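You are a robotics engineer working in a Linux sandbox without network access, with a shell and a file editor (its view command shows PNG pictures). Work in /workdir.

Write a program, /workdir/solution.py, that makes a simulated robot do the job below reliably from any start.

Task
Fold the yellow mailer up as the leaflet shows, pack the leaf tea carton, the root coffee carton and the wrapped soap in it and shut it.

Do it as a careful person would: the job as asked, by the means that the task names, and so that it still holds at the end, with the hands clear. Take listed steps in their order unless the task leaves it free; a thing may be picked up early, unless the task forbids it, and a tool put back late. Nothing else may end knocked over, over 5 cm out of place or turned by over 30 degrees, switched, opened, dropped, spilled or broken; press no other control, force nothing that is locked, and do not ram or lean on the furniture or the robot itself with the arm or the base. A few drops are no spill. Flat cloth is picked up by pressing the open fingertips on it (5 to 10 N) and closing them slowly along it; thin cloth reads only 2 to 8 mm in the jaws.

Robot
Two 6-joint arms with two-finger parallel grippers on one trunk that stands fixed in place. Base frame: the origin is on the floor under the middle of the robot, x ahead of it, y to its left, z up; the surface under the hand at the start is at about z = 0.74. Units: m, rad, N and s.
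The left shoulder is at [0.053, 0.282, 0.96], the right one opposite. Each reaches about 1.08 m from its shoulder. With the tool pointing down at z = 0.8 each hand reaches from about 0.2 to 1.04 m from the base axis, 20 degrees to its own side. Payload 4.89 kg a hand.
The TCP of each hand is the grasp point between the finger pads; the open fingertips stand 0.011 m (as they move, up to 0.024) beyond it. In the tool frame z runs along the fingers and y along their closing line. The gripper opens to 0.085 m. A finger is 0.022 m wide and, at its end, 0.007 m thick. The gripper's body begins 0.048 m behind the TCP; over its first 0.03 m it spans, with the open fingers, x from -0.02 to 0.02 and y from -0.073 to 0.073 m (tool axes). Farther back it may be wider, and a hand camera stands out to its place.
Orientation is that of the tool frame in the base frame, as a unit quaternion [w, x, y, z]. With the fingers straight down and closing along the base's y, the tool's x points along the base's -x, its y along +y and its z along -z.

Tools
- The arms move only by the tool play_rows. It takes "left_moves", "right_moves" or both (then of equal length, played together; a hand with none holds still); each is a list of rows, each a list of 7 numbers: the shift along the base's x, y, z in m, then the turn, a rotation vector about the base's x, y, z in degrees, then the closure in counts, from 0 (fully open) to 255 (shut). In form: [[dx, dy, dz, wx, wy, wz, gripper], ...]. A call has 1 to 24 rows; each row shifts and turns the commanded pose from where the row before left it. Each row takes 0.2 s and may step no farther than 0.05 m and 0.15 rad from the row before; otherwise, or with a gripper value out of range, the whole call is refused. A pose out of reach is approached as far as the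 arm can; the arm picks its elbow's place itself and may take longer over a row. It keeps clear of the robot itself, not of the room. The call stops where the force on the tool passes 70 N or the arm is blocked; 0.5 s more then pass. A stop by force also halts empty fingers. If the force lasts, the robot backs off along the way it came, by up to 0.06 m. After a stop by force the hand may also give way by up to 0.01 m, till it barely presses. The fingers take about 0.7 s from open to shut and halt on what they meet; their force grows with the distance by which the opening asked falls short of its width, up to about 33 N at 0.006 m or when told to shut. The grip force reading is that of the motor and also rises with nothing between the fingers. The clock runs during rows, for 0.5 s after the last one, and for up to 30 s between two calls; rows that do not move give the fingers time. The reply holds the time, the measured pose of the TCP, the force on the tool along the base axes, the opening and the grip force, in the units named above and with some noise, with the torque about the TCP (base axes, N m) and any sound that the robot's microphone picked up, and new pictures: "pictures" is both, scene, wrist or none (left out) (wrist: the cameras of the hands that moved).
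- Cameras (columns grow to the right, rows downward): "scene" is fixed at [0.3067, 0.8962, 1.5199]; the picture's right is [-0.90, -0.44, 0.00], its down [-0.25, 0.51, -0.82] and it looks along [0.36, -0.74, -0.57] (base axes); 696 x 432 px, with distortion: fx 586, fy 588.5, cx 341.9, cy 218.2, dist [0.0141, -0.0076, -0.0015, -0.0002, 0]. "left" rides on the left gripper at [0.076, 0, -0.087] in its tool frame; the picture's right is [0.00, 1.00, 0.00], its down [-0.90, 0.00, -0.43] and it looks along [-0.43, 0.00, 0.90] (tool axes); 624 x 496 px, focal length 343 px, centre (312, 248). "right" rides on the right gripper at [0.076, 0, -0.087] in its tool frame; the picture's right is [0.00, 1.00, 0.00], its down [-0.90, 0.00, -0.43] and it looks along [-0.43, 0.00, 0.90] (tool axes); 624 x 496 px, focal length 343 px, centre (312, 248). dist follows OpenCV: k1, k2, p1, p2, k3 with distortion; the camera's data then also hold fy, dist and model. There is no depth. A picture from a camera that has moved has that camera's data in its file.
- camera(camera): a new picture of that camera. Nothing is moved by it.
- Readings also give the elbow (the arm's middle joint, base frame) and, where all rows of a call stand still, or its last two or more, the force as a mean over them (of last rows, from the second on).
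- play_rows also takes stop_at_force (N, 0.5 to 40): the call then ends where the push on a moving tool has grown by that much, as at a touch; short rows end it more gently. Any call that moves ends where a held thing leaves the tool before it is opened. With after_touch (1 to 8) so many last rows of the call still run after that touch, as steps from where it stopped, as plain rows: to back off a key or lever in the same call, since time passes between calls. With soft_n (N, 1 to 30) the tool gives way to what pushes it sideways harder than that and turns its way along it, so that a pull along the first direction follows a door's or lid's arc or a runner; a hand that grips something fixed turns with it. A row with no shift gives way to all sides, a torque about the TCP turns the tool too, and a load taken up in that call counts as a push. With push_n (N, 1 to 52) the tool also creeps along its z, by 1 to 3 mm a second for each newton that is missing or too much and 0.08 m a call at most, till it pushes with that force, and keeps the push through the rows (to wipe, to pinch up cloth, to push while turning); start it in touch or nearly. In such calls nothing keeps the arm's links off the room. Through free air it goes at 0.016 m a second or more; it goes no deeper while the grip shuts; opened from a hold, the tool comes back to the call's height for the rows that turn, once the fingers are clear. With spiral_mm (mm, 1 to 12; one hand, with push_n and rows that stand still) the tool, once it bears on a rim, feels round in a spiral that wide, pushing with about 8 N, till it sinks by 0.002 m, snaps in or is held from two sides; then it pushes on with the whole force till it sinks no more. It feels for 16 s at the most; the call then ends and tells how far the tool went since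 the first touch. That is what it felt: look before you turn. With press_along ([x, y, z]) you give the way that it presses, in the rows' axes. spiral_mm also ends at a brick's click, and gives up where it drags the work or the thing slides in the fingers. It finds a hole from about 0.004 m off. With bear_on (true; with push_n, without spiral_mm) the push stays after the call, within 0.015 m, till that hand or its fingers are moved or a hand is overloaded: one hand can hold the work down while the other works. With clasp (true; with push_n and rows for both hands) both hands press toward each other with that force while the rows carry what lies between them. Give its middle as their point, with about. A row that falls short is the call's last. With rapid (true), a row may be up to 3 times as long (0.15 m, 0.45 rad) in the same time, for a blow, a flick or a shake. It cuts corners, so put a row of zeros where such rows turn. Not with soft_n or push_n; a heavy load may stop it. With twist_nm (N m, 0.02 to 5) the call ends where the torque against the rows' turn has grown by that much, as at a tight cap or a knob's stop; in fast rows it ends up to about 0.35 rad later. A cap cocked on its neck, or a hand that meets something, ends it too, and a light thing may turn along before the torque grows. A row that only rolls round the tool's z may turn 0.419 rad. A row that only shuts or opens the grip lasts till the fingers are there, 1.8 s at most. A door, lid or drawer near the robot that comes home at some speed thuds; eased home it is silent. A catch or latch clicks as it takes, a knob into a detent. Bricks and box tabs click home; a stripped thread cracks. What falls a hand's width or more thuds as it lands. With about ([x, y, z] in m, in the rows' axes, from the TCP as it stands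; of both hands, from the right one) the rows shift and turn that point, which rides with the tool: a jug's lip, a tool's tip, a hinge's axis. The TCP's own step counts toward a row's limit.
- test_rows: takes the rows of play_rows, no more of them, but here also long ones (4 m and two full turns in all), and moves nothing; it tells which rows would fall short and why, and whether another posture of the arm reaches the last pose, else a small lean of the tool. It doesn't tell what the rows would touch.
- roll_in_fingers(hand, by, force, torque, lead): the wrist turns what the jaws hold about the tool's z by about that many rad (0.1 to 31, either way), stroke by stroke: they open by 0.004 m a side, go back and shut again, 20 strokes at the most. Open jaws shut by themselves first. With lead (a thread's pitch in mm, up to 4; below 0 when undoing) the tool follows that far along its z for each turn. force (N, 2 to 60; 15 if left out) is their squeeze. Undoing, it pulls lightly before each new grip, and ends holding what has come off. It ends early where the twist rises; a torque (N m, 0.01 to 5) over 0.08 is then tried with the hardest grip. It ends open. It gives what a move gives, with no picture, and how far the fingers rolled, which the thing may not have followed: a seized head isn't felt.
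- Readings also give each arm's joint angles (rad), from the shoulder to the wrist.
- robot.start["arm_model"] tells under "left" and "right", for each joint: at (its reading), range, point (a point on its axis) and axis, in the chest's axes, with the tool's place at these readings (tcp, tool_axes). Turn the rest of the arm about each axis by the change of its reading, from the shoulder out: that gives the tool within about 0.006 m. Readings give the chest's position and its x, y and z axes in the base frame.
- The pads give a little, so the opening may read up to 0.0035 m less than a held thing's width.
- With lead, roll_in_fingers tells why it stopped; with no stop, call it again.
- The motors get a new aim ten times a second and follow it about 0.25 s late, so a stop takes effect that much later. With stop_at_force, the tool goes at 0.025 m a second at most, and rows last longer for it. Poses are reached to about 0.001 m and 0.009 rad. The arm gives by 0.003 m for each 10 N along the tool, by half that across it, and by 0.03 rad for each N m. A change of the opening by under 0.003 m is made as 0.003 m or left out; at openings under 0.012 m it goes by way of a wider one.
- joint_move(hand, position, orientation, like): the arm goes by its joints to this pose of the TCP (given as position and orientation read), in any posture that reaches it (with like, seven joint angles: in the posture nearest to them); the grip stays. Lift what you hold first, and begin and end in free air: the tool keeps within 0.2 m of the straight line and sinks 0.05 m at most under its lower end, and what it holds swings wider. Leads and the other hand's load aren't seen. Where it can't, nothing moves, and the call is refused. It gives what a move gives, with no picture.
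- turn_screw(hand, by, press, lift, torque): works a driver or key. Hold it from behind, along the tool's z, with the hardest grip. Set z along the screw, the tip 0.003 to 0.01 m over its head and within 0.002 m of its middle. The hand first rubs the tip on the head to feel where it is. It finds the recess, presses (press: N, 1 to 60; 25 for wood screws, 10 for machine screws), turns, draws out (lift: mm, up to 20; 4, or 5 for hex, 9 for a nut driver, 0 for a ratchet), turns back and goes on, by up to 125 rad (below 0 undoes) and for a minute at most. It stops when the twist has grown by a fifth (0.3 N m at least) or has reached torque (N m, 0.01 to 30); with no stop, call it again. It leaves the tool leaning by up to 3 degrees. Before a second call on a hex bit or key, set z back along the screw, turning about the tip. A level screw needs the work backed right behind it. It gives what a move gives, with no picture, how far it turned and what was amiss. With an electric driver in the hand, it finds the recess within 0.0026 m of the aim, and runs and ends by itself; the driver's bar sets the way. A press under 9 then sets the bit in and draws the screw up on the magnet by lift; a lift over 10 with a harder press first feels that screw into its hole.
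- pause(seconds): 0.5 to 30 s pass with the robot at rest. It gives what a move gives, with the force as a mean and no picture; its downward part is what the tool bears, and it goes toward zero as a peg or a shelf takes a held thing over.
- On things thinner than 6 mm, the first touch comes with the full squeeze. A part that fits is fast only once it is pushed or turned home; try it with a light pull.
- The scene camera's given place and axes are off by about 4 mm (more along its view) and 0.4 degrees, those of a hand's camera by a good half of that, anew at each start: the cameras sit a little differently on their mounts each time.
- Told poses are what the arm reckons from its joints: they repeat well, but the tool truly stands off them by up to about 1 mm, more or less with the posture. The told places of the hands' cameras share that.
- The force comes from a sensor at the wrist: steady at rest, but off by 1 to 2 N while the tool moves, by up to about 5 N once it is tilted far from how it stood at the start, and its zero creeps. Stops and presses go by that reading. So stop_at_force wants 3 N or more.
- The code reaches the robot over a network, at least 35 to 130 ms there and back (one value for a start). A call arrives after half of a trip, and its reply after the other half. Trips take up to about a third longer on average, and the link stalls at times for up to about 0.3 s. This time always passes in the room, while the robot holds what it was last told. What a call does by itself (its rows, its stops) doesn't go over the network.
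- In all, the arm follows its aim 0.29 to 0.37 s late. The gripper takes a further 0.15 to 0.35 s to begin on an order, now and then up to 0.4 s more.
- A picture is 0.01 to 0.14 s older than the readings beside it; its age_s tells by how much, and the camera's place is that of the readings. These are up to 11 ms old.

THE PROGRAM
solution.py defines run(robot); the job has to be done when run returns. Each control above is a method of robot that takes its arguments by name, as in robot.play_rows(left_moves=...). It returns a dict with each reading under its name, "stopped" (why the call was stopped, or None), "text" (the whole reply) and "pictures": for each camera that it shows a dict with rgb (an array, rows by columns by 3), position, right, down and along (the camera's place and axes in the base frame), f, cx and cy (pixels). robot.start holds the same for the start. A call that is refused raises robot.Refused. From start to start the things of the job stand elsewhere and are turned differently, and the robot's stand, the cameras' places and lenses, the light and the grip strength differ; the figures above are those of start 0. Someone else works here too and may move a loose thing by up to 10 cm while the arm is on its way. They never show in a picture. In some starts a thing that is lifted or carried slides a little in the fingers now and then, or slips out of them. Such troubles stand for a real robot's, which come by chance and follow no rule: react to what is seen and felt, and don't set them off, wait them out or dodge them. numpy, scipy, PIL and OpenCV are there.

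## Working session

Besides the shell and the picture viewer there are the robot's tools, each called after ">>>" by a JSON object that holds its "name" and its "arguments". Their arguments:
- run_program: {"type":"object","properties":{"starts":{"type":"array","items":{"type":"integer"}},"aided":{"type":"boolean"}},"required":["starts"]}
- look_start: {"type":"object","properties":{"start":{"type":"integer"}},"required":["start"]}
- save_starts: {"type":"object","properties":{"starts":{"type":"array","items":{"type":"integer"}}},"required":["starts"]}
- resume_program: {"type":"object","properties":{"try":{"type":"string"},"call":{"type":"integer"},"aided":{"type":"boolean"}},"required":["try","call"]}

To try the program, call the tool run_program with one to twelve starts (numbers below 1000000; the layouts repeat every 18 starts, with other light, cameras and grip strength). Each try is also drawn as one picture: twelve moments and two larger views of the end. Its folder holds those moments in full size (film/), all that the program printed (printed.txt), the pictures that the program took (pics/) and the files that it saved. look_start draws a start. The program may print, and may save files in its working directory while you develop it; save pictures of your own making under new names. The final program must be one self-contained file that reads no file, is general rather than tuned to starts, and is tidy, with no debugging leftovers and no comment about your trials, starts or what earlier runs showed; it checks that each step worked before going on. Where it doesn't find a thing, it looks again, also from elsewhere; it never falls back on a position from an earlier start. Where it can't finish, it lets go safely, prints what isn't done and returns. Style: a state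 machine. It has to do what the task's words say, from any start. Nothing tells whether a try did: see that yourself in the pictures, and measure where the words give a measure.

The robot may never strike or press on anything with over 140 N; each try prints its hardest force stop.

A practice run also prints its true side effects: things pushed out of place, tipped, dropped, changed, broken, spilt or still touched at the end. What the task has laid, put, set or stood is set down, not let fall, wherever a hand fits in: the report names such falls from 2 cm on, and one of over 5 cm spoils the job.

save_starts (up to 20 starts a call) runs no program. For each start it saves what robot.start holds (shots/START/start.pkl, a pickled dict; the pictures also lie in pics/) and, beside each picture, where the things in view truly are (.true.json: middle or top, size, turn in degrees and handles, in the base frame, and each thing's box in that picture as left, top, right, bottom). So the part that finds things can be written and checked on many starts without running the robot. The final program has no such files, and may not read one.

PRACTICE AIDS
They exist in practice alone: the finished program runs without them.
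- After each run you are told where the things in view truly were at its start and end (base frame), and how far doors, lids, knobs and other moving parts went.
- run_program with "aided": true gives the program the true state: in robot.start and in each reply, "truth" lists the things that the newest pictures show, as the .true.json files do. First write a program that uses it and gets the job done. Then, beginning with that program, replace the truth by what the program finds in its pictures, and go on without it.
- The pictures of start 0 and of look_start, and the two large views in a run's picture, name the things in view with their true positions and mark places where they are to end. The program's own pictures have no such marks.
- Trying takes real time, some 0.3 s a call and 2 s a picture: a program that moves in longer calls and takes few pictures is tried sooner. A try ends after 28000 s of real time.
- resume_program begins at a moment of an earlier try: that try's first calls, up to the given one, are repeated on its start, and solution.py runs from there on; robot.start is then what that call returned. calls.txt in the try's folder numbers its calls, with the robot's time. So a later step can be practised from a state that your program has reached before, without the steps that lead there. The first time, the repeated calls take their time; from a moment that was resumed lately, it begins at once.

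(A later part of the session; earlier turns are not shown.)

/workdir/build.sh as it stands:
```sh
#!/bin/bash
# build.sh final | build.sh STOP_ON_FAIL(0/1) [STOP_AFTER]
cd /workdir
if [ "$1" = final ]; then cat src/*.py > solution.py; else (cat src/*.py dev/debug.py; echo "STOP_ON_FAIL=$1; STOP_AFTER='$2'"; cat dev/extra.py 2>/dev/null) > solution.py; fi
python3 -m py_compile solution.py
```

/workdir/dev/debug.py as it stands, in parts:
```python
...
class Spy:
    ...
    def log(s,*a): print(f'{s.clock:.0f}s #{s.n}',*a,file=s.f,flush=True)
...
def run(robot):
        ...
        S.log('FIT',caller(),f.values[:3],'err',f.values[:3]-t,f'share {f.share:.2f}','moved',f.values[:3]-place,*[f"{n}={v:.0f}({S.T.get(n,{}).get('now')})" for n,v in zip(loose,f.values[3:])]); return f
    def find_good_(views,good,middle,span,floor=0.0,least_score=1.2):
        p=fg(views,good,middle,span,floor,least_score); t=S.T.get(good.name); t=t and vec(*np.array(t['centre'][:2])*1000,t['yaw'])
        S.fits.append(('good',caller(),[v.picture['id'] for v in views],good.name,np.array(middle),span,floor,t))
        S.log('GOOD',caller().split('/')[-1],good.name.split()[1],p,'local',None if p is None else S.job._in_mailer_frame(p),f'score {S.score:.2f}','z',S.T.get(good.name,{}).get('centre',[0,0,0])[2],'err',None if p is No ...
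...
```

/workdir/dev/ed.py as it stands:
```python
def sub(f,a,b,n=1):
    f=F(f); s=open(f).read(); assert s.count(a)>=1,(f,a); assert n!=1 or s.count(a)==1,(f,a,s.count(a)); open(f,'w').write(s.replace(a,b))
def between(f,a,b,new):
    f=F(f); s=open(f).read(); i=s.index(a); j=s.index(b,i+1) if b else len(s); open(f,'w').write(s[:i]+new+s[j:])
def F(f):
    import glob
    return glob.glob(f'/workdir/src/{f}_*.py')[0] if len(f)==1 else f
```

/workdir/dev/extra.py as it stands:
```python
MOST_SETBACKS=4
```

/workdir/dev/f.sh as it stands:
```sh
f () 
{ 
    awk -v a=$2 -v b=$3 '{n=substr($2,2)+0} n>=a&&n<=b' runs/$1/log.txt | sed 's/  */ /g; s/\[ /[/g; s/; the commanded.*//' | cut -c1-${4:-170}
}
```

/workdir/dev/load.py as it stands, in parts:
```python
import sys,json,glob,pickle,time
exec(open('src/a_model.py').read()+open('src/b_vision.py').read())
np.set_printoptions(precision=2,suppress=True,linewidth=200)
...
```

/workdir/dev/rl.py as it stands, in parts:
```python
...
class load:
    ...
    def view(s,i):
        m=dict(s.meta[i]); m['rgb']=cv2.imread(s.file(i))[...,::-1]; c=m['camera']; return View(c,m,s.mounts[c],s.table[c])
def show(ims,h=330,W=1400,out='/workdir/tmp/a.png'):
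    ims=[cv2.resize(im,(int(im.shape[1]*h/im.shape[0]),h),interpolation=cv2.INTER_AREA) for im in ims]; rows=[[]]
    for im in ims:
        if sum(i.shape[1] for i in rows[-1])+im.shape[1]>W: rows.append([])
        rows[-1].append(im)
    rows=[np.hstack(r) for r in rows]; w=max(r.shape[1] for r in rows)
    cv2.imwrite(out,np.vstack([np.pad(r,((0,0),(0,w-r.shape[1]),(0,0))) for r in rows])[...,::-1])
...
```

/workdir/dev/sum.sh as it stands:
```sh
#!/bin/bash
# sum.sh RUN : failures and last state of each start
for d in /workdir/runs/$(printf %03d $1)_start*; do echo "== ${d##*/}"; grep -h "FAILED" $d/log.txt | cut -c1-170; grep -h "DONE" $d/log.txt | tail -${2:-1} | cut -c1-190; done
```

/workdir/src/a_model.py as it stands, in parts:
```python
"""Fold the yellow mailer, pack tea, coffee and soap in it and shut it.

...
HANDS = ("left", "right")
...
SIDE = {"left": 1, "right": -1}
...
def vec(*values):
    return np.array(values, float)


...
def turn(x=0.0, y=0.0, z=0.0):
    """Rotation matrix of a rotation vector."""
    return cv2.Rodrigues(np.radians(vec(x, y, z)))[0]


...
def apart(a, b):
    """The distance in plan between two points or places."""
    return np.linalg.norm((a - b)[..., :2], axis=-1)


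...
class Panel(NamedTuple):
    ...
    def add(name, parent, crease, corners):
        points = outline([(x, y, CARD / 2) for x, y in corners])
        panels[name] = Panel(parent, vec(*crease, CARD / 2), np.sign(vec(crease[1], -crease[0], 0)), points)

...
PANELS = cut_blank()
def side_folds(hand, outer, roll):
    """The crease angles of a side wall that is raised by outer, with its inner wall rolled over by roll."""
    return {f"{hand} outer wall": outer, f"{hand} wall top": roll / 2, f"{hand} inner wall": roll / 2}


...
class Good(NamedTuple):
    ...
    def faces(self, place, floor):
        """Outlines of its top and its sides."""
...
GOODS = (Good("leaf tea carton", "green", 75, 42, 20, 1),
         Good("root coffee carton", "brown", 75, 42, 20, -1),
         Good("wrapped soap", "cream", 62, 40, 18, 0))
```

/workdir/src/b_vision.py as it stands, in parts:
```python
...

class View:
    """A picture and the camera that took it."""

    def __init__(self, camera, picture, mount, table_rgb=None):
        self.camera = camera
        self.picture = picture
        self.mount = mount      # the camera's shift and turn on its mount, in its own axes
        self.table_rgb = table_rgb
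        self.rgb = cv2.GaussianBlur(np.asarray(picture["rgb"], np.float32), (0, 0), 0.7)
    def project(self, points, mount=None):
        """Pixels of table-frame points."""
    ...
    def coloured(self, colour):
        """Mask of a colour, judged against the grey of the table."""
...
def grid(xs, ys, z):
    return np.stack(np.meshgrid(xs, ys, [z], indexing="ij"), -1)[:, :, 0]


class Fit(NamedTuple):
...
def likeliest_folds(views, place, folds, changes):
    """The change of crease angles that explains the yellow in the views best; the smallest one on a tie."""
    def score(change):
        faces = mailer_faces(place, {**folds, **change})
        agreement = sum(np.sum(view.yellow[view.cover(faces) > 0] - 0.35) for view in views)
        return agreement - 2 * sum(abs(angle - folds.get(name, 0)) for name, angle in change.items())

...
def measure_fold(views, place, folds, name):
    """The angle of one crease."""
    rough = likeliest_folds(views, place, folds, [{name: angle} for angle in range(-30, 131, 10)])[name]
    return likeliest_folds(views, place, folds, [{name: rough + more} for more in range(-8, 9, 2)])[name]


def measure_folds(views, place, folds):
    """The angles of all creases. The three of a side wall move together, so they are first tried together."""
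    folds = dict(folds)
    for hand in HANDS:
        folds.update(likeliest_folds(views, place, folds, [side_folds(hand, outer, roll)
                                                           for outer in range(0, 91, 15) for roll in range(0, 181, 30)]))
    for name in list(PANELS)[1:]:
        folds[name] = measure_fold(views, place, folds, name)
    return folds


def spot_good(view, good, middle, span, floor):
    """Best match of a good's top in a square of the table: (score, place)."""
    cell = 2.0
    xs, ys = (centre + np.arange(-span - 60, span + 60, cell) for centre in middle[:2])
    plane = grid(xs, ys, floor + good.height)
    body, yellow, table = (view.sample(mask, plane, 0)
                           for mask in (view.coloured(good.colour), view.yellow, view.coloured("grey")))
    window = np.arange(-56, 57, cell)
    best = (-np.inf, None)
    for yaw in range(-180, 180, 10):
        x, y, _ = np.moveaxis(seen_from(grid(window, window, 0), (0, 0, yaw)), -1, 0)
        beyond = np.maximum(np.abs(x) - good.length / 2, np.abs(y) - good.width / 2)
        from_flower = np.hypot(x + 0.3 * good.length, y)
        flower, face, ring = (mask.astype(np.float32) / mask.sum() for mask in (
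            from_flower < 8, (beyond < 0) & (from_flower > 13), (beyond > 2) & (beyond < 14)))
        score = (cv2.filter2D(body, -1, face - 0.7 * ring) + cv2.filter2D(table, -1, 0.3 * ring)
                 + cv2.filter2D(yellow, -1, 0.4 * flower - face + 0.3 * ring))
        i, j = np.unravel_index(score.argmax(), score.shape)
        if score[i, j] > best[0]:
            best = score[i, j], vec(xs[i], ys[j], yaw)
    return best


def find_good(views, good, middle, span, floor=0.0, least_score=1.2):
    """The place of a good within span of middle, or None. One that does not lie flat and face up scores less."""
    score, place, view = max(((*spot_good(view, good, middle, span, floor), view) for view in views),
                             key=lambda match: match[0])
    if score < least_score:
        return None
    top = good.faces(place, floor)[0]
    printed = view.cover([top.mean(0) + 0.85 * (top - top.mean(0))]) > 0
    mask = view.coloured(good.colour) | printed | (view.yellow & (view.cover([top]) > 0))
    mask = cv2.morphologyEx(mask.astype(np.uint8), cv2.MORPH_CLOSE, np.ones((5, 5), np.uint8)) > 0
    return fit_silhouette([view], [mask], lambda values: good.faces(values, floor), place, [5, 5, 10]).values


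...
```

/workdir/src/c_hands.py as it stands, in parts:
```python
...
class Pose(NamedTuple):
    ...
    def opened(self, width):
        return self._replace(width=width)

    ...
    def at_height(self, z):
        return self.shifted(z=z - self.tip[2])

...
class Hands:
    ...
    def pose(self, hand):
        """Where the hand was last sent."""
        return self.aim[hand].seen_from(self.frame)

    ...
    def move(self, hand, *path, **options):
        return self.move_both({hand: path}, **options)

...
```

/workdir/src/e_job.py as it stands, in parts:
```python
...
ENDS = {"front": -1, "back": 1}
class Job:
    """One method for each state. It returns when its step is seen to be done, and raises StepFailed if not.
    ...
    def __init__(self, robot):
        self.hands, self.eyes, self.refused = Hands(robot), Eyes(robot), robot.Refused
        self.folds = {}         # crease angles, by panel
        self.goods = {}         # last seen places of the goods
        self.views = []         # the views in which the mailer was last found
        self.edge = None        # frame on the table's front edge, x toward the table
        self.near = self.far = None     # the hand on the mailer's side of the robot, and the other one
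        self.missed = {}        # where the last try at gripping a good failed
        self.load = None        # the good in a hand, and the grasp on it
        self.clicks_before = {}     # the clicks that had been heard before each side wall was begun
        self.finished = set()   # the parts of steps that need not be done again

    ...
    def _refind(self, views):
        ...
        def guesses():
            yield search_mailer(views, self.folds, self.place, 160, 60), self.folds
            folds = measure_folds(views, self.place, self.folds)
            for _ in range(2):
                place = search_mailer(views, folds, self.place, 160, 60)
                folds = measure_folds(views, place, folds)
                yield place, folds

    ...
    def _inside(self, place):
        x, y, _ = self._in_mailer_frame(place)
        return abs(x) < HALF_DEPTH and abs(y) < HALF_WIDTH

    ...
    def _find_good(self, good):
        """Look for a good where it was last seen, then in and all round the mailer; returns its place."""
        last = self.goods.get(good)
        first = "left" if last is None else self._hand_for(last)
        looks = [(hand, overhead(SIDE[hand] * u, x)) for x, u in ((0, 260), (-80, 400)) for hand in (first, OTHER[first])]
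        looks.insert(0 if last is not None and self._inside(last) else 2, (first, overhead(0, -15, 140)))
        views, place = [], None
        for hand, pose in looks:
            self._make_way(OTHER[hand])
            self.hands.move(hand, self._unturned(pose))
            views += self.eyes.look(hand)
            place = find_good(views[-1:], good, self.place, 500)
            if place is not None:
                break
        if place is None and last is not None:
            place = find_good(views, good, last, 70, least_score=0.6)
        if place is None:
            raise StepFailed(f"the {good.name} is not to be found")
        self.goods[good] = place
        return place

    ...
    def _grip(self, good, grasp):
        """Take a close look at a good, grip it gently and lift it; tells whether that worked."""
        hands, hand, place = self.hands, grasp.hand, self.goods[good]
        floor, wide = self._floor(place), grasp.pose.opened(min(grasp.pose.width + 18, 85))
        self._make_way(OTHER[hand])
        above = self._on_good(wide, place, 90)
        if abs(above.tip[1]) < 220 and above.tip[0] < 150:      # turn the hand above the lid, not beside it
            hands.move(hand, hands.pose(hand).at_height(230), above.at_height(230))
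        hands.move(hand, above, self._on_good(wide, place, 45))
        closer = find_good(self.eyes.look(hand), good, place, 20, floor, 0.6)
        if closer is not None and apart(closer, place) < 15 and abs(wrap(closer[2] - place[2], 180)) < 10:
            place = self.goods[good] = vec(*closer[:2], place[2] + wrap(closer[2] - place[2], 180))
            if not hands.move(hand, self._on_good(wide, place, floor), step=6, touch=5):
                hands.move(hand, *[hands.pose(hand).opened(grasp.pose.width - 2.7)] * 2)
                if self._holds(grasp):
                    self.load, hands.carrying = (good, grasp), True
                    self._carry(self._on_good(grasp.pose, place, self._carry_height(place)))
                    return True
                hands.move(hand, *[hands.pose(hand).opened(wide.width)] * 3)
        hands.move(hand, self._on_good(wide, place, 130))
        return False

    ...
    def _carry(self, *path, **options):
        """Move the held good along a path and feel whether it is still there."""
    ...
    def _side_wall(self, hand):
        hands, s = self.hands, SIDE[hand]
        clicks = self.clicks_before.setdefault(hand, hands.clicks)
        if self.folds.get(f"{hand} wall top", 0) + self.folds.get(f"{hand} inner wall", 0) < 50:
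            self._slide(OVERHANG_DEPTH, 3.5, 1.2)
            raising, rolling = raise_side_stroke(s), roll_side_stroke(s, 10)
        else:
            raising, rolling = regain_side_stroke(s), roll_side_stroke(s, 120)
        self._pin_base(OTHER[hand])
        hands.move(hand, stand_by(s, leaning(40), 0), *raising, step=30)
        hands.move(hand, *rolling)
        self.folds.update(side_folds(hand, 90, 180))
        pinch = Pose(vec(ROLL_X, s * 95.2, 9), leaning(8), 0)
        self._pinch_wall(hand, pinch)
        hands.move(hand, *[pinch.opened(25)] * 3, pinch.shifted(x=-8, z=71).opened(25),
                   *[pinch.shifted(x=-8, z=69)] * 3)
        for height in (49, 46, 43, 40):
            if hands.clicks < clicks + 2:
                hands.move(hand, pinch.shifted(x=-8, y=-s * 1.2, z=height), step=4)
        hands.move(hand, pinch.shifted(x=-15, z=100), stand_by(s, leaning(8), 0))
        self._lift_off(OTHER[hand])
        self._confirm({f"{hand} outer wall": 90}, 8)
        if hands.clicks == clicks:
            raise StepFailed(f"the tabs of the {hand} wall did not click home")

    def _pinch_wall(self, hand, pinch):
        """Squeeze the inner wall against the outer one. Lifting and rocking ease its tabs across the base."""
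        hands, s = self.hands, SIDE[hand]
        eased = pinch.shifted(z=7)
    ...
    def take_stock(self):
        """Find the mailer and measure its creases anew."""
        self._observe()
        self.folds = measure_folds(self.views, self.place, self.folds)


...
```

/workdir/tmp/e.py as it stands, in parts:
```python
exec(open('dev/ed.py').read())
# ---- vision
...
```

```bash
cd /workdir; dev/sum.sh 41; grep -h "EXPLAINED" runs/041*/log.txt | head
```

```text
== 041_start24
700s #431 DONE SHUT resume at 428 BW=91 F=90 FW=89 LFE=90 LIW=98 LOW=90 LWT=82 LW=89 L=89 RFE=90 RIW=85 ROW=90 RWT=95 RW=92
== 041_start25
711s #444 DONE SHUT resume at 441 BW=91 F=88 FW=89 LFE=90 LIW=85 LOW=90 LWT=95 LW=92 L=91 RFE=90 RIW=96 ROW=90 RWT=83 RW=91
== 041_start26
49s #43 FAILED MAKE_ROOM the arm could not finish its move (out of reach)
83s #72 FAILED MAKE_ROOM the arm could not finish its move (out of reach)
31s #21 DONE SURVEY resume at 21 
== 041_start31
712s #459 DONE SHUT resume at 456 BW=91 F=89 FW=89 LFE=90 LIW=98 LOW=90 LWT=81 LW=90 L=91 RFE=90 RIW=86 ROW=90 RWT=95 RW=98
206s #149 EXPLAINED 0.928
266s #177 EXPLAINED 0.945
```

```bash
cd /workdir && . dev/f.sh; f 041_start26 30 43 260; echo; awk '/DONE SIDE_WALLS/{f=1} /DONE PACK/{f=0} f' runs/041_start25/log.txt | grep GOOD | sed 's/  */ /g; s/\[ /[/g' | cut -c1-150; echo; f 041_start31 425 459 150; f 041_start24 422 428
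```

```text
49s #43 mv _draw_clear:1065 L[173.4 369.1 227.6] F[-0.3 -0.1 -0.3] w48.3 !!left hand out of reach, approached as far as the arm can: row 6 (row 6: joint 3 at its end (1 is at the should
49s #43 FAILED MAKE_ROOM the arm could not finish its move (out of reach)

450s #281 GOOD _find_good tea [658.6 258.1 -180.2] local [-14. 283.1 -0.2] score 1.56 z 0.75 err [0.6 -0.9 -0.2]
454s #284 GOOD _grip tea [658.6 258.4 -180.3] local [-14. 283.4 -0.3] score 1.49 z 0.75 err [0.6 -0.6 -0.3]
476s #298 GOOD _find_good tea [678.7 5.9 -180.2] local [6.7 30.3 -0.1] score 1.55 z 0.753 err [1.7 -0.1 -1.2]
486s #303 GOOD _find_good tea [679.2 31.1 -181.6] local [7.2 55.6 -1.5] score 1.56 z 0.753 err [2.2 0.1 0.4]
489s #305 GOOD _find_good coffee [659.7 -320.1 -72.6] local [-11.9 -295.7 -72.5] score 1.51 z 0.75 err [0.7 -0.1 0.4]
494s #308 GOOD _grip coffee [659.3 -320.3 -72.8] local [-12.2 -295.9 -72.7] score 1.44 z 0.75 err [0.3 -0.3 0.2]
515s #321 GOOD _find_good coffee [679.5 -56.8 1. ] local [4. -32.1 -0.2] score 1.56 z 0.753 err [0.5 -0.8 -0. ]
524s #326 GOOD _find_good coffee [680. -84.9 1.6] local [3.9 -60.3 0.4] score 1.52 z 0.753 err [1. -1.9 -0.4]
528s #328 GOOD _find_good soap [975.5 -257.2 -53. ] local [295.6 -238.8 -54.2] score 1.48 z 0.749 err [0.5 -1.2 -0. ]
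532s #331 GOOD _grip soap [974.7 -256.4 -52.7] local [294.9 -238. -53.9] score 1.59 z 0.749 err [-0.3 -0.4 0.3]
553s #344 GOOD _find_good soap [680.5 -27. 1. ] local [5.4 -1.6 -0.3] score 1.67 z 0.752 err [1.5 -1. 0. ]
556s #346 GOOD _find_good tea [678.3 30.7 -181.7] local [4.6 56.1 -3.1] score 1.55 z 0.753 err [1.3 0.7 0.3]
558s #348 GOOD _find_good coffee [679.5 -85.4 2.4] local [3.2 -60. 1.1] score 1.53 z 0.753 err [0.5 -2.4 0.4]
561s #350 GOOD _find_good soap [680.5 -27. 1.1] local [5.5 -1.6 -0.2] score 1.67 z 0.752 err [1.5 -1. 0.1]

654s #426 FIT flap/_hold_side/_check_hold/_track [671.7 75.1 0.4] err [-0.3 0.8 -0.1] share 0.61 moved [0.1 -0.3 0. ] back wall=89(89.7) front wall=90
658s #427 mv flap:1350 L[53.5 29.1 192.8] F[1.8 -0.1 0.9] w45.1
660s #428 mv flap:1351 L[54.1 29.6 193.2] F[2.3 -2.8 1.9] w3.2 g36.8
665s #429 mv flap:1354 L[28. 29.9 169.7] F[0.9 -3.5 -0.4] w2.8 g36.6
667s #430 mv flap:1355 L[28.3 30. 169.7] F[0.6 -2. -0.3] w2.8 g36.6 R[-13.5 -85.6 72.6] F[-2.9 3.9 20.7] w60.5
673s #431 mv flap:1356 L[-11.4 220.2 222.2] F[2.2 -0. 0.4] w30.1
675s #432 mv _release_side:887 R[-13.5 -165.9 108.9] F[-1.5 4.2 -1.6] w59.8
677s #433 mv _observe:821 L[2. 230.1 161.1] F[3.5 0.2 0.4] w84.7 R[-3.1 -229.3 161.7] F[-1.5 3.7 -1.2] w82.9
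677s #436 FIT flap/_confirm/_observe [677.4 75.5 3.1] err [0.4 1.5 0.2] share 0.73 moved [5.7 0.4 2.7] back wall=89(None) front wall=90(None)
677s #436 FOLD flap 46 true 45.4
677s #436 DONE FLAP resume at 433 F=45 LFE=90 LIW=98 LOW=90 LWT=81 LW=90 RFE=90 RIW=86 ROW=90 RWT=94 RW=97
679s #437 mv _hold_side:880 R[-13.7 -151.8 112.7] F[-1.6 3.9 -1.4] w59.8
679s #440 FIT shut/_hold_side/_track [677. 75.3 3. ] err [-0. 1.1 0.1] share 0.67 moved [-0.4 -0.2 -0.2] back wall=89(None) front wall=90(90.6)
681s #441 mv _press:846 R[-13.8 -92.1 102.5] F[-1.3 4.2 -1.5] w59.8
682s #442 mv _press:847 R[-13.8 -91.9 89.1] F[-1.3 4.2 -1.3] w59.8
683s #443 mv _press:849 R[-13.4 -92. 74.2] F[-2.9 3.7 5.4] w59.8
684s #444 mv _press:854 R[-13.4 -91.5 73.9] F[-4.7 4.5 15.2] w59.8
685s #445 mv _press:854 R[-13.3 -92. 74. ] F[-7.4 5.1 21.3] w60.5 g2.8
685s #448 FIT shut/_hold_side/_check_hold/_track [676.5 74.7 3.1] err [-0.6 0.4 0.3] share 0.67 moved [-0.5 -0.6 0.1] back wall=89(89.6) front wall=91
690s #449 mv shut:1368 L[52.8 11.3 229.6] F[0.7 -0. 0.4] w33.9
695s #450 mv shut:1369 L[-24.4 10.8 99.7] F[-0.9 1.1 5.1] w35.7 g2.1
697s #451 mv shut:1369 L[-29.2 11. 86.5] F[-1.7 1. 3.9] w36.0 g3.2
699s #452 mv shut:1370 L[-49.8 11.2 61.3] F[0.1 -1.8 3.2] w59.8
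704s #453 mv shut:1372 L[-49.5 11.4 61.2] F[0.3 -0.6 2. ] w59.8 R[-12.7 -91.7 74. ] F[-3.3 4.6 22. ] w60.5 g2.2
706s #454 mv shut:1373 L[-50.1 109.6 174.5] F[1.1 -0.6 0.2] w59.8
708s #455 mv _release_side:887 R[-13.2 -172.3 109.3] F[-1.4 4.4 -0.8] w59.8
712s #456 mv _observe:821 L[12.7 228.6 161. ] F[3. -0.7 0.4] w82.3 R[-13.5 -228.6 161.3] F[-1.5 4.2 -1.4] w82.3
712s #459 FIT shut/_confirm/_observe [677.5 75.5 3. ] err [-0.1 1.3 -0.1] share 0.66 moved [1. 0.7 -0.1] back wall=91(91.1) front wall=89(89.2)
712s #459 FOLD lid 90 true 90.8
712s #459 DONE SHUT resume at 456 BW=91 F=89 FW=89 LFE=90 LIW=98 LOW=90 LWT=81 LW=90 L=91 RFE=90 RIW=86 ROW=90 RWT=95 RW=98
684s #422 mv shut:1369 L[-22.9 11.1 99.3] F[-0.9 -0.9 4.2] w36.0 g3.4
685s #423 mv shut:1369 L[-27.4 11.1 86.3] F[-3.6 0.2 4.1] w36.0 g2.8
688s #424 mv shut:1370 L[-48.6 11.2 61.8] F[-0. -0.2 3.6] w60.5
692s #425 mv shut:1372 L[-48.6 11.1 61.6] F[0.2 -0.3 3.8] w60.5 R[-11.6 -92.8 74.5] F[-0.8 4.2 26.1] w60.5
695s #426 mv shut:1373 L[-48.6 110.8 174.1] F[-0.5 -0.1 0.4] w60.5
697s #427 mv _release_side:887 R[-11.3 -172.8 109.6] F[-0.7 3.5 3.4] w60.1
700s #428 mv _observe:821 L[2.2 229.3 160.1] F[1.8 3.5 1.6] w82.4 R[-0.6 -229.8 161.7] F[-0.4 3.5 4. ] w82.8
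```

```bash
cd /workdir && . dev/f.sh; f 041_start26 22 29 200; cat > tmp/v.py <<'E'
exec(open('dev/rl.py').read())
R=load('41_26'); f=[f for f in R.fits if f[0]=='good'][0]
v=R.view(f[2][0]); im=np.ascontiguousarray(v.picture['rgb']).copy(); g=GOODS[0]
sc,p=spot_good(v,g,f[4],500,0); print(sc,p,spot_good(v,g,f[7],10,0))
cv2.polylines(im,[v.project(g.faces(p,0)[0]).astype(np.int32)],True,(255,0,0))
m=np.dstack([v.yellow,v.coloured('green'),v.coloured('grey')]).astype(np.uint8)*200
show([im,m],h=400)
E
python3 tmp/v.py
```

```text
33s #22 mv _find_good:983 L[-32.2 257.7 278.9] F[-0.3 0.4 -0.3] w84.3
33s #23 GOOD _find_good tea [682.2 329.5 163.6] local [-106.1 271.1 -9.2] score 1.51 z 0.75 err [1.2 -1.5 -0.4]
36s #24 mv _find_good:983 L[-32.4 257.9 279.1] F[-0.8 0.2 0.1] w84.3
36s #25 GOOD _find_good coffee [1312.9 520.6 -88. ] local [495.8 539.8 -80.8] score 1.21 z 0.75 err [618.9 764.6 -61. ]
39s #26 mv _find_good:983 L[-32.4 257.9 279.1] F[-0.7 0. -0.1] w84.3
39s #27 GOOD _find_good soap None local None score 1.12 z 0.749 err None
43s #28 mv _find_good:983 R[33.3 -258. 279.7] F[-0.9 -0. 0.4] w84.7
43s #29 GOOD _find_good soap [920.7 -178.4 74.1] local [194.2 -202.9 81.3] score 1.54 z 0.749 err [-1.3 -1.4 -0.9]
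1.5067544 [683.44 329.2  160.  ] (np.float32(1.5121263), array([683., 329., 160.]))
```

View /workdir/tmp/a.png

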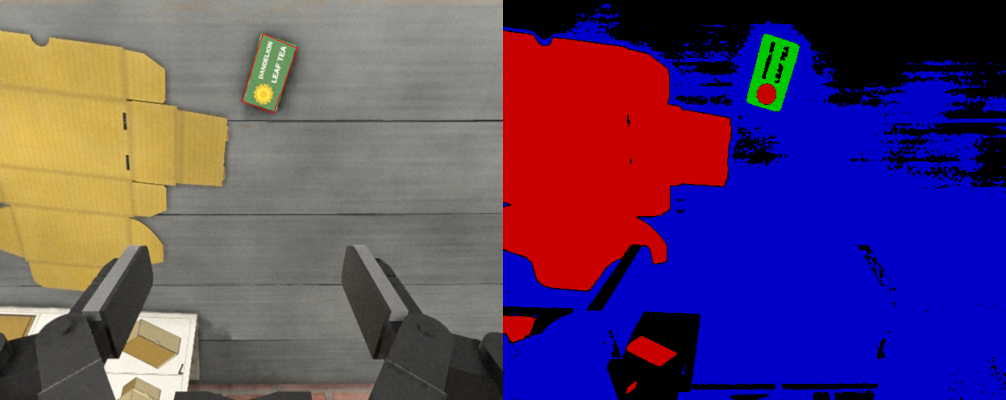

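```bash
cd /workdir && cat > tmp/v.py <<'E'
src=open('dev/rl.py').read(); exec(src)
code=open('src/b_vision.py').read(); code=code[code.index('def spot_good'):code.index('def find_good')]
code=code.replace('def spot_good(view, good, middle, span, floor)','def smap(view, good, middle, span, floor)').replace('best = (-np.inf, None)','best=-9').replace('''        i, j = np.unravel_index(score.argmax(), score.shape)
        if score[i, j] > best[0]:
            best = score[i, j], vec(xs[i], ys[j], yaw)
    return best''','''        best=np.maximum(best,score)
    return best,plane'''); exec(code)
old=View.coloured; LIM=[1.35]
def col(self,c):
    if c!='grey': return old(self,c)
    r,g,b=cv2.split(self.rgb/self.table_rgb); return (np.maximum(r,b)<1.15*g)&(np.minimum(r,b)>0.85*g)&(g<LIM[0])
View.coloured=col; seen=set(); out={}
for d in sorted(glob.glob('runs/04[01]_*')+glob.glob('runs/03[45]_*'),reverse=True):
    n=d.split('start')[1]
    if n in seen: continue
    seen.add(n); R=load(d[5:8]+'_'+n); T={}
    for m in R.meta[:12]:
        for t in m['truth'] or []: T.setdefault(t['name'],np.array(t['centre'])*1000)
    for i in (8,9):
        v=R.view(i)
        for g in GOODS:
            for lim in (1.35,1.7):
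                LIM[0]=lim; S,P=smap(v,g,T['yellow mailer'],500,0); dd=apart(P,T[g.name]); o=out.setdefault((g.name,lim),([],[]))
                if (g.slot==1)==(v.camera=='left'): o[0].append(S[dd<6].max())
                o[1].append(S[(dd>50)&(P[...,0]<1150)&(P[...,0]>590)].max())
for k,(a,b) in out.items(): print(k,'true',np.sort(a)[:4],'false',np.sort(b)[-4:])
E
python3 tmp/v.py
```

```text
Traceback (most recent call last):
  File "/workdir/tmp/v.py", line 18, in <module>
    for t in m['truth'] or []: T.setdefault(t['name'],np.array(t['centre'])*1000)
                                                               ~^^^^^^^^^^
KeyError: 'centre'
```

```bash
cd /workdir && sed -i "s/np.array(t\['centre'\])\*1000)/np.array(t.get('centre',[0,0,0]))*1000)/" tmp/v.py && python3 tmp/v.py
```

```text
('leaf tea carton', 1.35) true [1.43 1.48 1.53 1.54] false [0.7  0.72 0.72 0.74]
('leaf tea carton', 1.7) true [1.43 1.48 1.53 1.54] false [0.7  0.72 0.72 0.74]
('root coffee carton', 1.35) true [1.43 1.47 1.48 1.48] false [0.8  0.81 0.82 0.83]
('root coffee carton', 1.7) true [1.44 1.47 1.48 1.48] false [0.8  0.82 0.83 0.83]
('wrapped soap', 1.35) true [1.51 1.53 1.53 1.54] false [1.12 1.12 1.12 1.18]
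('wrapped soap', 1.7) true [1.52 1.54 1.55 1.55] false [1.12 1.13 1.13 1.22]
```

```bash
cd /workdir && python3 - <<'E'
exec(open('dev/ed.py').read())
sub('b','least_score=1.2','least_score=1.32'); sub('dev/debug.py','least_score=1.2','least_score=1.32')
sub('b','plane = grid(xs, ys, floor + good.height)','plane = grid(xs, ys, floor + good.height)')
sub('b','''        i, j = np.unravel_index(score.argmax(), score.shape)
        if score''','''        score[xs > FARTHEST] = 0
        i, j = np.unravel_index(score.argmax(), score.shape)
        if score''')
sub('b','''class View:''','''FARTHEST = 1180     # nothing beyond this is within reach


class View:''')
between('b','def measure_folds','def spot_good','''def measure_folds(views, place, folds, locked):
    """The angles of all creases but the locked ones. The three of a side wall are first tried together."""
    folds = dict(folds)
    for hand in HANDS:
        if f"{hand} outer wall" not in locked:
            shapes = [side_folds(hand, outer, roll) for outer in range(0, 91, 15) for roll in range(0, 181, 30)]
            folds.update(likeliest_folds(views, place, folds, shapes))
    for name in PANELS:
        if name not in locked:
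            folds[name] = measure_fold(views, place, folds, name)
    return folds


''')
sub('e','measure_folds(views, self.place, self.folds)','measure_folds(views, self.place, self.folds, self.locked)')
sub('e','measure_folds(views, place, folds)','measure_folds(views, place, folds, self.locked)')
sub('e','measure_folds(self.views, self.place, self.folds)','measure_folds(self.views, self.place, self.folds, self.locked)')
sub('e','''        self.goods = {} ''','''        self.locked = {"base"}  # the panels that can't fold any more
        self.goods = {} ''')
sub('e','''did not click home")
''','''did not click home")
        square = {**side_folds(hand, 90, 180), **{f"{hand} {end} ear": 90 for end in ENDS}}
        self.folds.update(square)
        self.locked.update(square)
''')
sub('e','least_score=0.6','least_score=POOR_MATCH'); sub('e','20, floor, 0.6)','20, floor, POOR_MATCH)')
sub('b','least_score=1.32','least_score=SURE_MATCH')
sub('b','''FARTHEST = 1180 ''','''SURE_MATCH = 1.32   # the score of a good that lies flat and face up
POOR_MATCH = 0.8    # ... and of one that lies any other way
FARTHEST = 1180 ''')
sub('b',''' or None. One that does not lie flat and face up scores less.''',''' or None.''')
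E
cat > dev/inject.py <<'E'
MOST_SETBACKS=20
_sd=Job._set_down
def sd(j,place):
    good,grasp=j.load; L=DROPS.get(good.name.split()[1])
    if L and j._inside(place):
        x,u,z,yaw=L.pop(0); H=j.hands; h=grasp.hand; s=SIDE[h]; p=H.pose(h).at_height(z+10)
        q=p._replace(tip=vec(x,s*u,z+10),axes=turn(z=yaw)@p.axes); H.move(h,p,q,step=25); H.carrying=False; H.move(h,*[q.opened(q.width+8)]*4,q); H.carrying=True
        H.robot.log('INJECT',good.name,x,u,z,yaw); j._carry(q)
    return _sd(j,place)
Job._set_down=sd
E
(cat dev/inject.py; echo "DROPS=dict(tea=[(-5,104,80,0),(-5,88,80,0)],coffee=[(-5,113,80,0),(-5,77,80,0)],soap=[(-5,96,80,0),(-5,40,80,0)])") > dev/extra.py; ./build.sh 0 PACK; grep "DONE SIDE" runs/041_start25/log.txt | cut -c1-50
```

```text
424s #256 DONE SIDE_WALLS resume at 253 LBE=90 LFE
```

>>> {"name": "resume_program", "arguments": {"try": "runs/041_start25", "call": 253, "aided": true}}

```text
start 25: the program ran to its end; ended at 628 s after 125 calls; force stops 0; side effects: leaf tea carton was let fall 5 cm into its place; picture: runs/042_start25/film.png
truly, at the start (base frame, m): yellow mailer middle [0.782, -0.031, 0.741], turned -90.0 degrees; leaf tea carton middle [0.649, 0.2, 0.75], turned -147.0 degrees; yellow mailer inside top [0.786, -0.031, 0.743], turned -90.0 degrees; root coffee carton middle [0.659, -0.32, 0.75], turned -73.0 degrees; wrapped soap middle [0.975, -0.256, 0.749], turned -53.0 degrees; yellow mailer left front ear middle [0.698, 0.087, 0.741], turned to -0.0 degrees (shut 90.0, open 0.0); yellow mailer left inner wall middle [0.781, 0.165, 0.741], turned to 0.0 degrees (shut 90.0, open 0.0); yellow mailer left wall top middle [0.781, 0.132, 0.741], turned to 0.0 degrees (shut 90.0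, open 0.0); crank knob middle [0.722, -0.525, 0.754], turned -90.0 degrees; yellow mailer left outer wall middle [0.781, 0.098, 0.741], turned to -0.0 degrees (shut 90.0, open 0.0); yellow mailer right front ear middle [0.7, -0.15, 0.741], turned to -0.0 degrees (shut 90.0, open 0.0); yellow mailer right inner wall middle [0.783, -0.227, 0.741], turned to 0.0 degrees (shut 90.0, open 0.0); yellow mailer right wall top middle [0.783, -0.194, 0.741], turned to 0.0 degrees (shut 90.0, open 0.0); mill drawer middle [0.703, -0.605, 0.758], turned -90.0 degrees; yellow mailer front wall middle [0.698, -0.032, 0.741], turned to 0.0 degrees (shut 90.0, open 0.0); yellow mailer right outer wall middle [0.783, -0.16, 0.741], turned to -0.0 degrees (shut 90.0, open 0.0)
truly, at the end (base frame, m): 
truly, parts that move: yellow mailer left front ear turns from 90 (shut) to 0 (open) degrees: -0 at the start, -43.7 to 154.9 on the way, 89.5 at the end; yellow mailer left inner wall turns from 90 (shut) to 0 (open) degrees: 0 at the start, 0 to 107.6 on the way, 95.9 at the end; yellow mailer left wall top turns from 90 (shut) to 0 (open) degrees: 0 at the start, -0.1 to 99.1 on the way, 83.4 at the end; yellow mailer left outer wall turns from 90 (shut) to 0 (open) degrees: -0 at the start, -0 to 90.4 on the way, 89.6 at the end; yellow mailer right front ear turns from 90 (shut) to 0 (open) degrees: -0 at the start, -43.7 to 156.9 on the way, 89.5 at the end; yellow mailer right inner wall turns from 90 (shut) to 0 (open) degrees: 0 at the start, 0 to 106.9 on the way, 96.1 at the end; yellow mailer right wall top turns from 90 (shut) to 0 (open) degrees: 0 at the start, -0.1 to 98.1 on the way, 83.2 at the end; yellow mailer front wall turns from 90 (shut) to 0 (open) degrees: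 0 at the start, -2.9 to 150.9 on the way, 89.4 at the end
restored ['SIDE_WALLS']
Setback while packing the goods: the leaf tea carton slipped out of the fingers.
Setback while packing the goods: something is in the way of the leaf tea carton.
Setback while packing the goods: the arm could not finish its move (out of reach).
Setback while packing the goods: the arm could not finish its move (out of reach).
Setback while packing the goods: the arm could not finish its move (out of reach).
Setback while packing the goods: the arm could not finish its move (out of reach).
Setback while packing the goods: the arm could not finish its move (out of reach).
Setback while packing the goods: the arm could not finish its move (out of reach).
Setback while packing the goods: the arm could not finish its move (out of reach).
Setback while packing the goods: the arm could not finish its move (out of reach).
Setback while packing the goods: the arm could not finish its move (out of reach).
Setback while packing the goods: the arm could not finish its move (out of reach).
Setback while packing the goods: the arm could not finish its move (out of reach).
Setback while packing the goods: the arm could not finish its move (out of reach).
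Setback while packing the goods: the arm could not finish its move (out of reach).
Setback while packing the goods: the arm could not finish its move (out of reach).
Setback while packing the goods: the arm could not finish its move (out of reach).
Setback while packing the goods: the arm could not finish its move (out of reach).
Setback while packing the goods: the arm could not finish its move (out of reach).
Setback while packing the goods: the arm could not finish its move (out of reach).
Not done: packing the goods; folding the lid's wings; folding the tuck flap; shutting the lid.
```

```bash
cd /workdir && cat >> dev/f.sh <<'E'
g(){ grep -h "GOOD\|INJECT\|FAILED\|DONE\|_draw_clear\|!!" runs/$1/log.txt | sed 's/  */ /g; s/\[ /[/g; s/; the commanded.*//; s/\[[^]]*\] local//; s/_find_good//' | cut -c1-${2:-130}; }
E
. dev/f.sh; g 042_start25
```

```text
450s #277 GOOD  tea  [-11.3 283.3 -0.5] score 1.55 z 0.75 err [0.6 -1. -0.2]
453s #280 GOOD _grip tea  [-11.1 284.1 -0.6] score 1.48 z 0.75 err [0.8 -0.2 -0.3]
466s #290 INJECT leaf tea carton -5 104 80 0
467s #291 FAILED PACK the leaf tea carton slipped out of the fingers
482s #299 GOOD  tea None local None score 1.24 z 0.75 err None
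488s #301 GOOD  tea None local None score 0.67 z 0.75 err None
492s #303 GOOD  tea None local None score 1.18 z 0.75 err None
498s #305 GOOD  tea None local None score 1.09 z 0.75 err None
502s #307 GOOD  tea None local None score 0.65 z 0.75 err None
502s #307 GOOD  tea  [-6.5 142.2 -4. ] score 0.39 z 0.75 err [1.5 -1.6 -0.7]
510s #311 GOOD _grip tea  [-7.1 141.9 -3.1] score 1.05 z 0.75 err [1. -1.8 0.2]
524s #317 mv _carry:1087 L[110.7 220.8 36.4] F[0.9 1.3 1.9] w74.5 g5.6 !!stopped in row 2 (left hand): the force on the tool chang
525s #318 FAILED PACK something is in the way of the leaf tea carton
545s #325 mv _observe:830 L[-7.2 222.5 160.6] F[-5.2 -2. 0.9] w82.8 R[-40.5 -311.1 252. ] F[-1.2 0.9 3.3] w85.1 !!left hand out of
547s #326 mv let_go:1407 L[-9.7 228.4 178.2] F[-5. -2.5 1. ] w83.2 !!left hand out of reach, approached as far as the arm can: row
550s #328 mv _observe:830 L[-8.9 226.8 178.2] F[-4.4 -1.9 0.5] w83.2 R[-23. -337. 298.1] F[-0.7 0.8 2.8] w85.1 !!left hand out of 
552s #329 mv let_go:1407 L[-11.2 232.4 196. ] F[-5.5 -2.4 0.4] w83.2 !!left hand out of reach, approached as far as the arm can: r
555s #331 mv _observe:830 L[-10.7 231.5 196.1] F[-4.4 -2.4 1.2] w83.2 R[-7.7 -362. 338. ] F[-1.2 0.4 2.8] w85.1 !!left hand out of
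556s #332 mv let_go:1407 L[-12.8 237.4 213.2] F[-5.4 -2.7 0.9] w83.2 !!left hand out of reach, approached as far as the arm can: r
560s #334 mv _observe:830 L[-12.4 236.1 213.3] F[-5.2 -1.7 0.6] w83.2 R[6.6 -387.1 373.4] F[-1.9 0.5 3.3] w85.1 !!left hand out of
561s #335 mv let_go:1407 L[-14.1 241.6 230.9] F[-5.2 -2.3 1. ] w83.2 !!left hand out of reach, approached as far as the arm can: r
565s #337 mv _observe:830 L[-13.9 240.6 230.7] F[-5.3 -1.9 1.2] w83.2 R[18.5 -412.2 403.5] F[-1.4 0.9 3.4] w85.1 !!left hand out o
566s #338 mv let_go:1407 L[-17. 245.6 248.3] F[-4.9 -2.4 1. ] w83.2 !!left hand out of reach, approached as far as the arm can: ro
570s #340 mv _observe:830 L[-16.3 244. 247.1] F[-4.9 -2.2 1.2] w82.8 R[29.3 -436.6 430.3] F[-1.2 0.6 2.9] w85.1 !!left hand out of
571s #341 mv let_go:1407 L[-18.3 250.3 264.8] F[-5.1 -1.7 0.2] w83.2 !!left hand out of reach, approached as far as the arm can: r
573s #342 mv let_go:1407 R[37.5 -466.4 467.5] F[-2. 0.9 3.1] w85.1 !!right hand out of reach, approached as far as the arm can: ro
574s #343 mv _observe:830 L[-18.2 248.5 263.9] F[-4.9 -2.4 0.9] w83.2 R[33.3 -446.3 442. ] F[-1.3 0.9 3.7] w85.1 !!left hand out o
576s #344 mv let_go:1407 L[-21. 253.9 281.4] F[-5. -2.3 1.4] w83.2 !!left hand out of reach, approached as far as the arm can: row
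578s #345 mv let_go:1407 R[38.9 -467.4 468.9] F[-1.4 0.1 2.5] w85.1 !!right hand out of reach, approached as far as the arm can: r
579s #346 mv _observe:830 L[-20.5 252.8 280.2] F[-5.5 -2.3 1.2] w83.2 R[35.3 -447. 443.8] F[-1. 0.1 3.4] w85.1 !!left hand out of 
580s #347 mv let_go:1407 L[-23.7 258. 298.3] F[-5.2 -2.1 0.6] w83.2 !!left hand out of reach, approached as far as the arm can: ro
582s #348 mv let_go:1407 R[39.1 -470.3 472.2] F[-1.7 0.7 3.6] w85.1 !!right hand out of reach, approached as far as the arm can: r
584s #349 mv _observe:830 L[-22.8 256.1 296.9] F[-5.1 -2.2 0.9] w83.2 R[35.7 -450. 446.5] F[-1.3 0.6 3.7] w85.1 !!left hand out of
585s #350 mv let_go:1407 L[-25.7 261.6 314.5] F[-5. -2. 1.1] w83.2 !!left hand out of reach, approached as far as the arm can: row
587s #351 mv let_go:1407 R[39.5 -473.5 474.5] F[-1.3 0.3 3.6] w85.1 !!right hand out of reach, approached as far as the arm can: r
588s #352 mv _observe:830 L[-24.9 260.1 313.1] F[-4.8 -1.7 1.4] w83.2 R[36.1 -453.6 447.6] F[-1.4 0.5 3. ] w85.1 !!left hand out o
590s #353 mv let_go:1407 L[-28.1 265.7 330.4] F[-4.7 -2.5 0.4] w83.2 !!left hand out of reach, approached as far as the arm can: r
592s #354 mv let_go:1407 R[40. -477.9 475.2] F[-0.8 0.6 3.1] w85.1 !!right hand out of reach, approached as far as the arm can: ro
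593s #355 mv _observe:830 L[-27.4 263.7 328.5] F[-5.4 -2.5 1. ] w83.2 R[36. -456.7 448.8] F[-1.2 0.2 2.7] w85.1 !!left hand out of
594s #356 mv let_go:1407 L[-30.5 269. 345.9] F[-5.3 -2.7 1.6] w83.2 !!left hand out of reach, approached as far as the arm can: ro
596s #357 mv let_go:1407 R[39.9 -481.6 476.4] F[-1.1 0. 2.9] w85.1 !!right hand out of reach, approached as far as the arm can: ro
597s #358 mv _observe:830 L[-30.2 267.8 344.3] F[-5.1 -2.9 1.6] w83.2 R[36.1 -460.5 450.2] F[-1.2 0.2 2.9] w85.1 !!left hand out o
599s #359 mv let_go:1407 L[-33. 273. 361.9] F[-5. -2.4 0.5] w83.2 !!left hand out of reach, approached as far as the arm can: row 
600s #360 mv let_go:1407 R[39.6 -486.6 477.4] F[-1.2 0.5 3.3] w85.1 !!right hand out of reach, approached as far as the arm can: r
602s #361 mv _observe:830 L[-32.2 271. 359.8] F[-4.9 -2.5 1.5] w83.2 R[35.5 -465. 451.1] F[-0.9 -0.1 3.5] w85.1 !!left hand out of
603s #362 mv let_go:1407 L[-35.7 276.6 377.3] F[-5. -2.5 0.7] w83.2 !!left hand out of reach, approached as far as the arm can: ro
605s #363 mv let_go:1407 R[38.8 -491.3 477.8] F[-0.8 0.3 3.6] w85.1 !!right hand out of reach, approached as far as the arm can: r
606s #364 mv _observe:830 L[-34.4 274.5 375.2] F[-4.9 -2. 0.9] w83.2 R[35.4 -469.3 451.3] F[-1.3 0. 3.1] w85.1 !!left hand out of 
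608s #365 mv let_go:1407 L[-38.8 279.7 392.9] F[-5.2 -2.9 1.4] w83.2 !!left hand out of reach, approached as far as the arm can: r
609s #366 mv let_go:1407 R[38.4 -496.8 478.6] F[-1.7 0.2 3.1] w85.1 !!right hand out of reach, approached as far as the arm can: r
610s #367 mv _observe:830 L[-37.9 278. 390.6] F[-5.3 -2.3 1.8] w83.2 R[34.3 -474.5 451.9] F[-0.9 0.1 3.7] w85.1 !!left hand out of
612s #368 mv let_go:1407 L[-41. 283.3 407.8] F[-4.8 -2.9 1. ] w83.2 !!left hand out of reach, approached as far as the arm can: ro
614s #369 mv let_go:1407 R[36.9 -502.8 479.7] F[-1.3 -0.5 2.9] w85.1 !!right hand out of reach, approached as far as the arm can: 
615s #370 mv _observe:830 L[-40.5 281.3 404.5] F[-4.9 -2.5 1.1] w83.2 R[33.5 -480.3 452.4] F[-2. -0.1 2.8] w85.1 !!left hand out o
616s #371 mv let_go:1407 L[-44.2 286.4 422.5] F[-5.2 -3. 0.7] w83.2 !!left hand out of reach, approached as far as the arm can: ro
618s #372 mv let_go:1407 R[35.1 -509.2 479.3] F[-1.4 0.4 2.8] w85.1 !!right hand out of reach, approached as far as the arm can: r
620s #373 mv _observe:830 L[-42.6 284.4 419.5] F[-5.5 -2.3 1.1] w83.2 R[32.1 -486.1 452.5] F[-1.7 0.1 3.2] w85.1 !!left hand out o
622s #374 mv let_go:1407 L[-46.7 289.6 436.8] F[-4.2 -2.3 1.6] w83.2 !!left hand out of reach, approached as far as the arm can: r
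624s #375 mv let_go:1407 R[34.1 -515.7 479.1] F[-1.3 0.6 3.4] w85.1 !!right hand out of reach, approached as far as the arm can: r
625s #376 mv _observe:830 L[-45.9 287.8 434.2] F[-4.9 -2.8 1.5] w83.2 R[30.9 -492.2 452.9] F[-0.6 0.1 3.4] w85.1 !!left hand out o
626s #377 mv let_go:1407 L[-49.7 292.1 451.1] F[-5.4 -3.1 1.1] w83.2 !!left hand out of reach, approached as far as the arm can: r
628s #378 mv let_go:1407 R[31.8 -522. 479. ] F[-1.7 -0.2 3.4] w85.1 !!right hand out of reach, approached as far as the arm can: r
```

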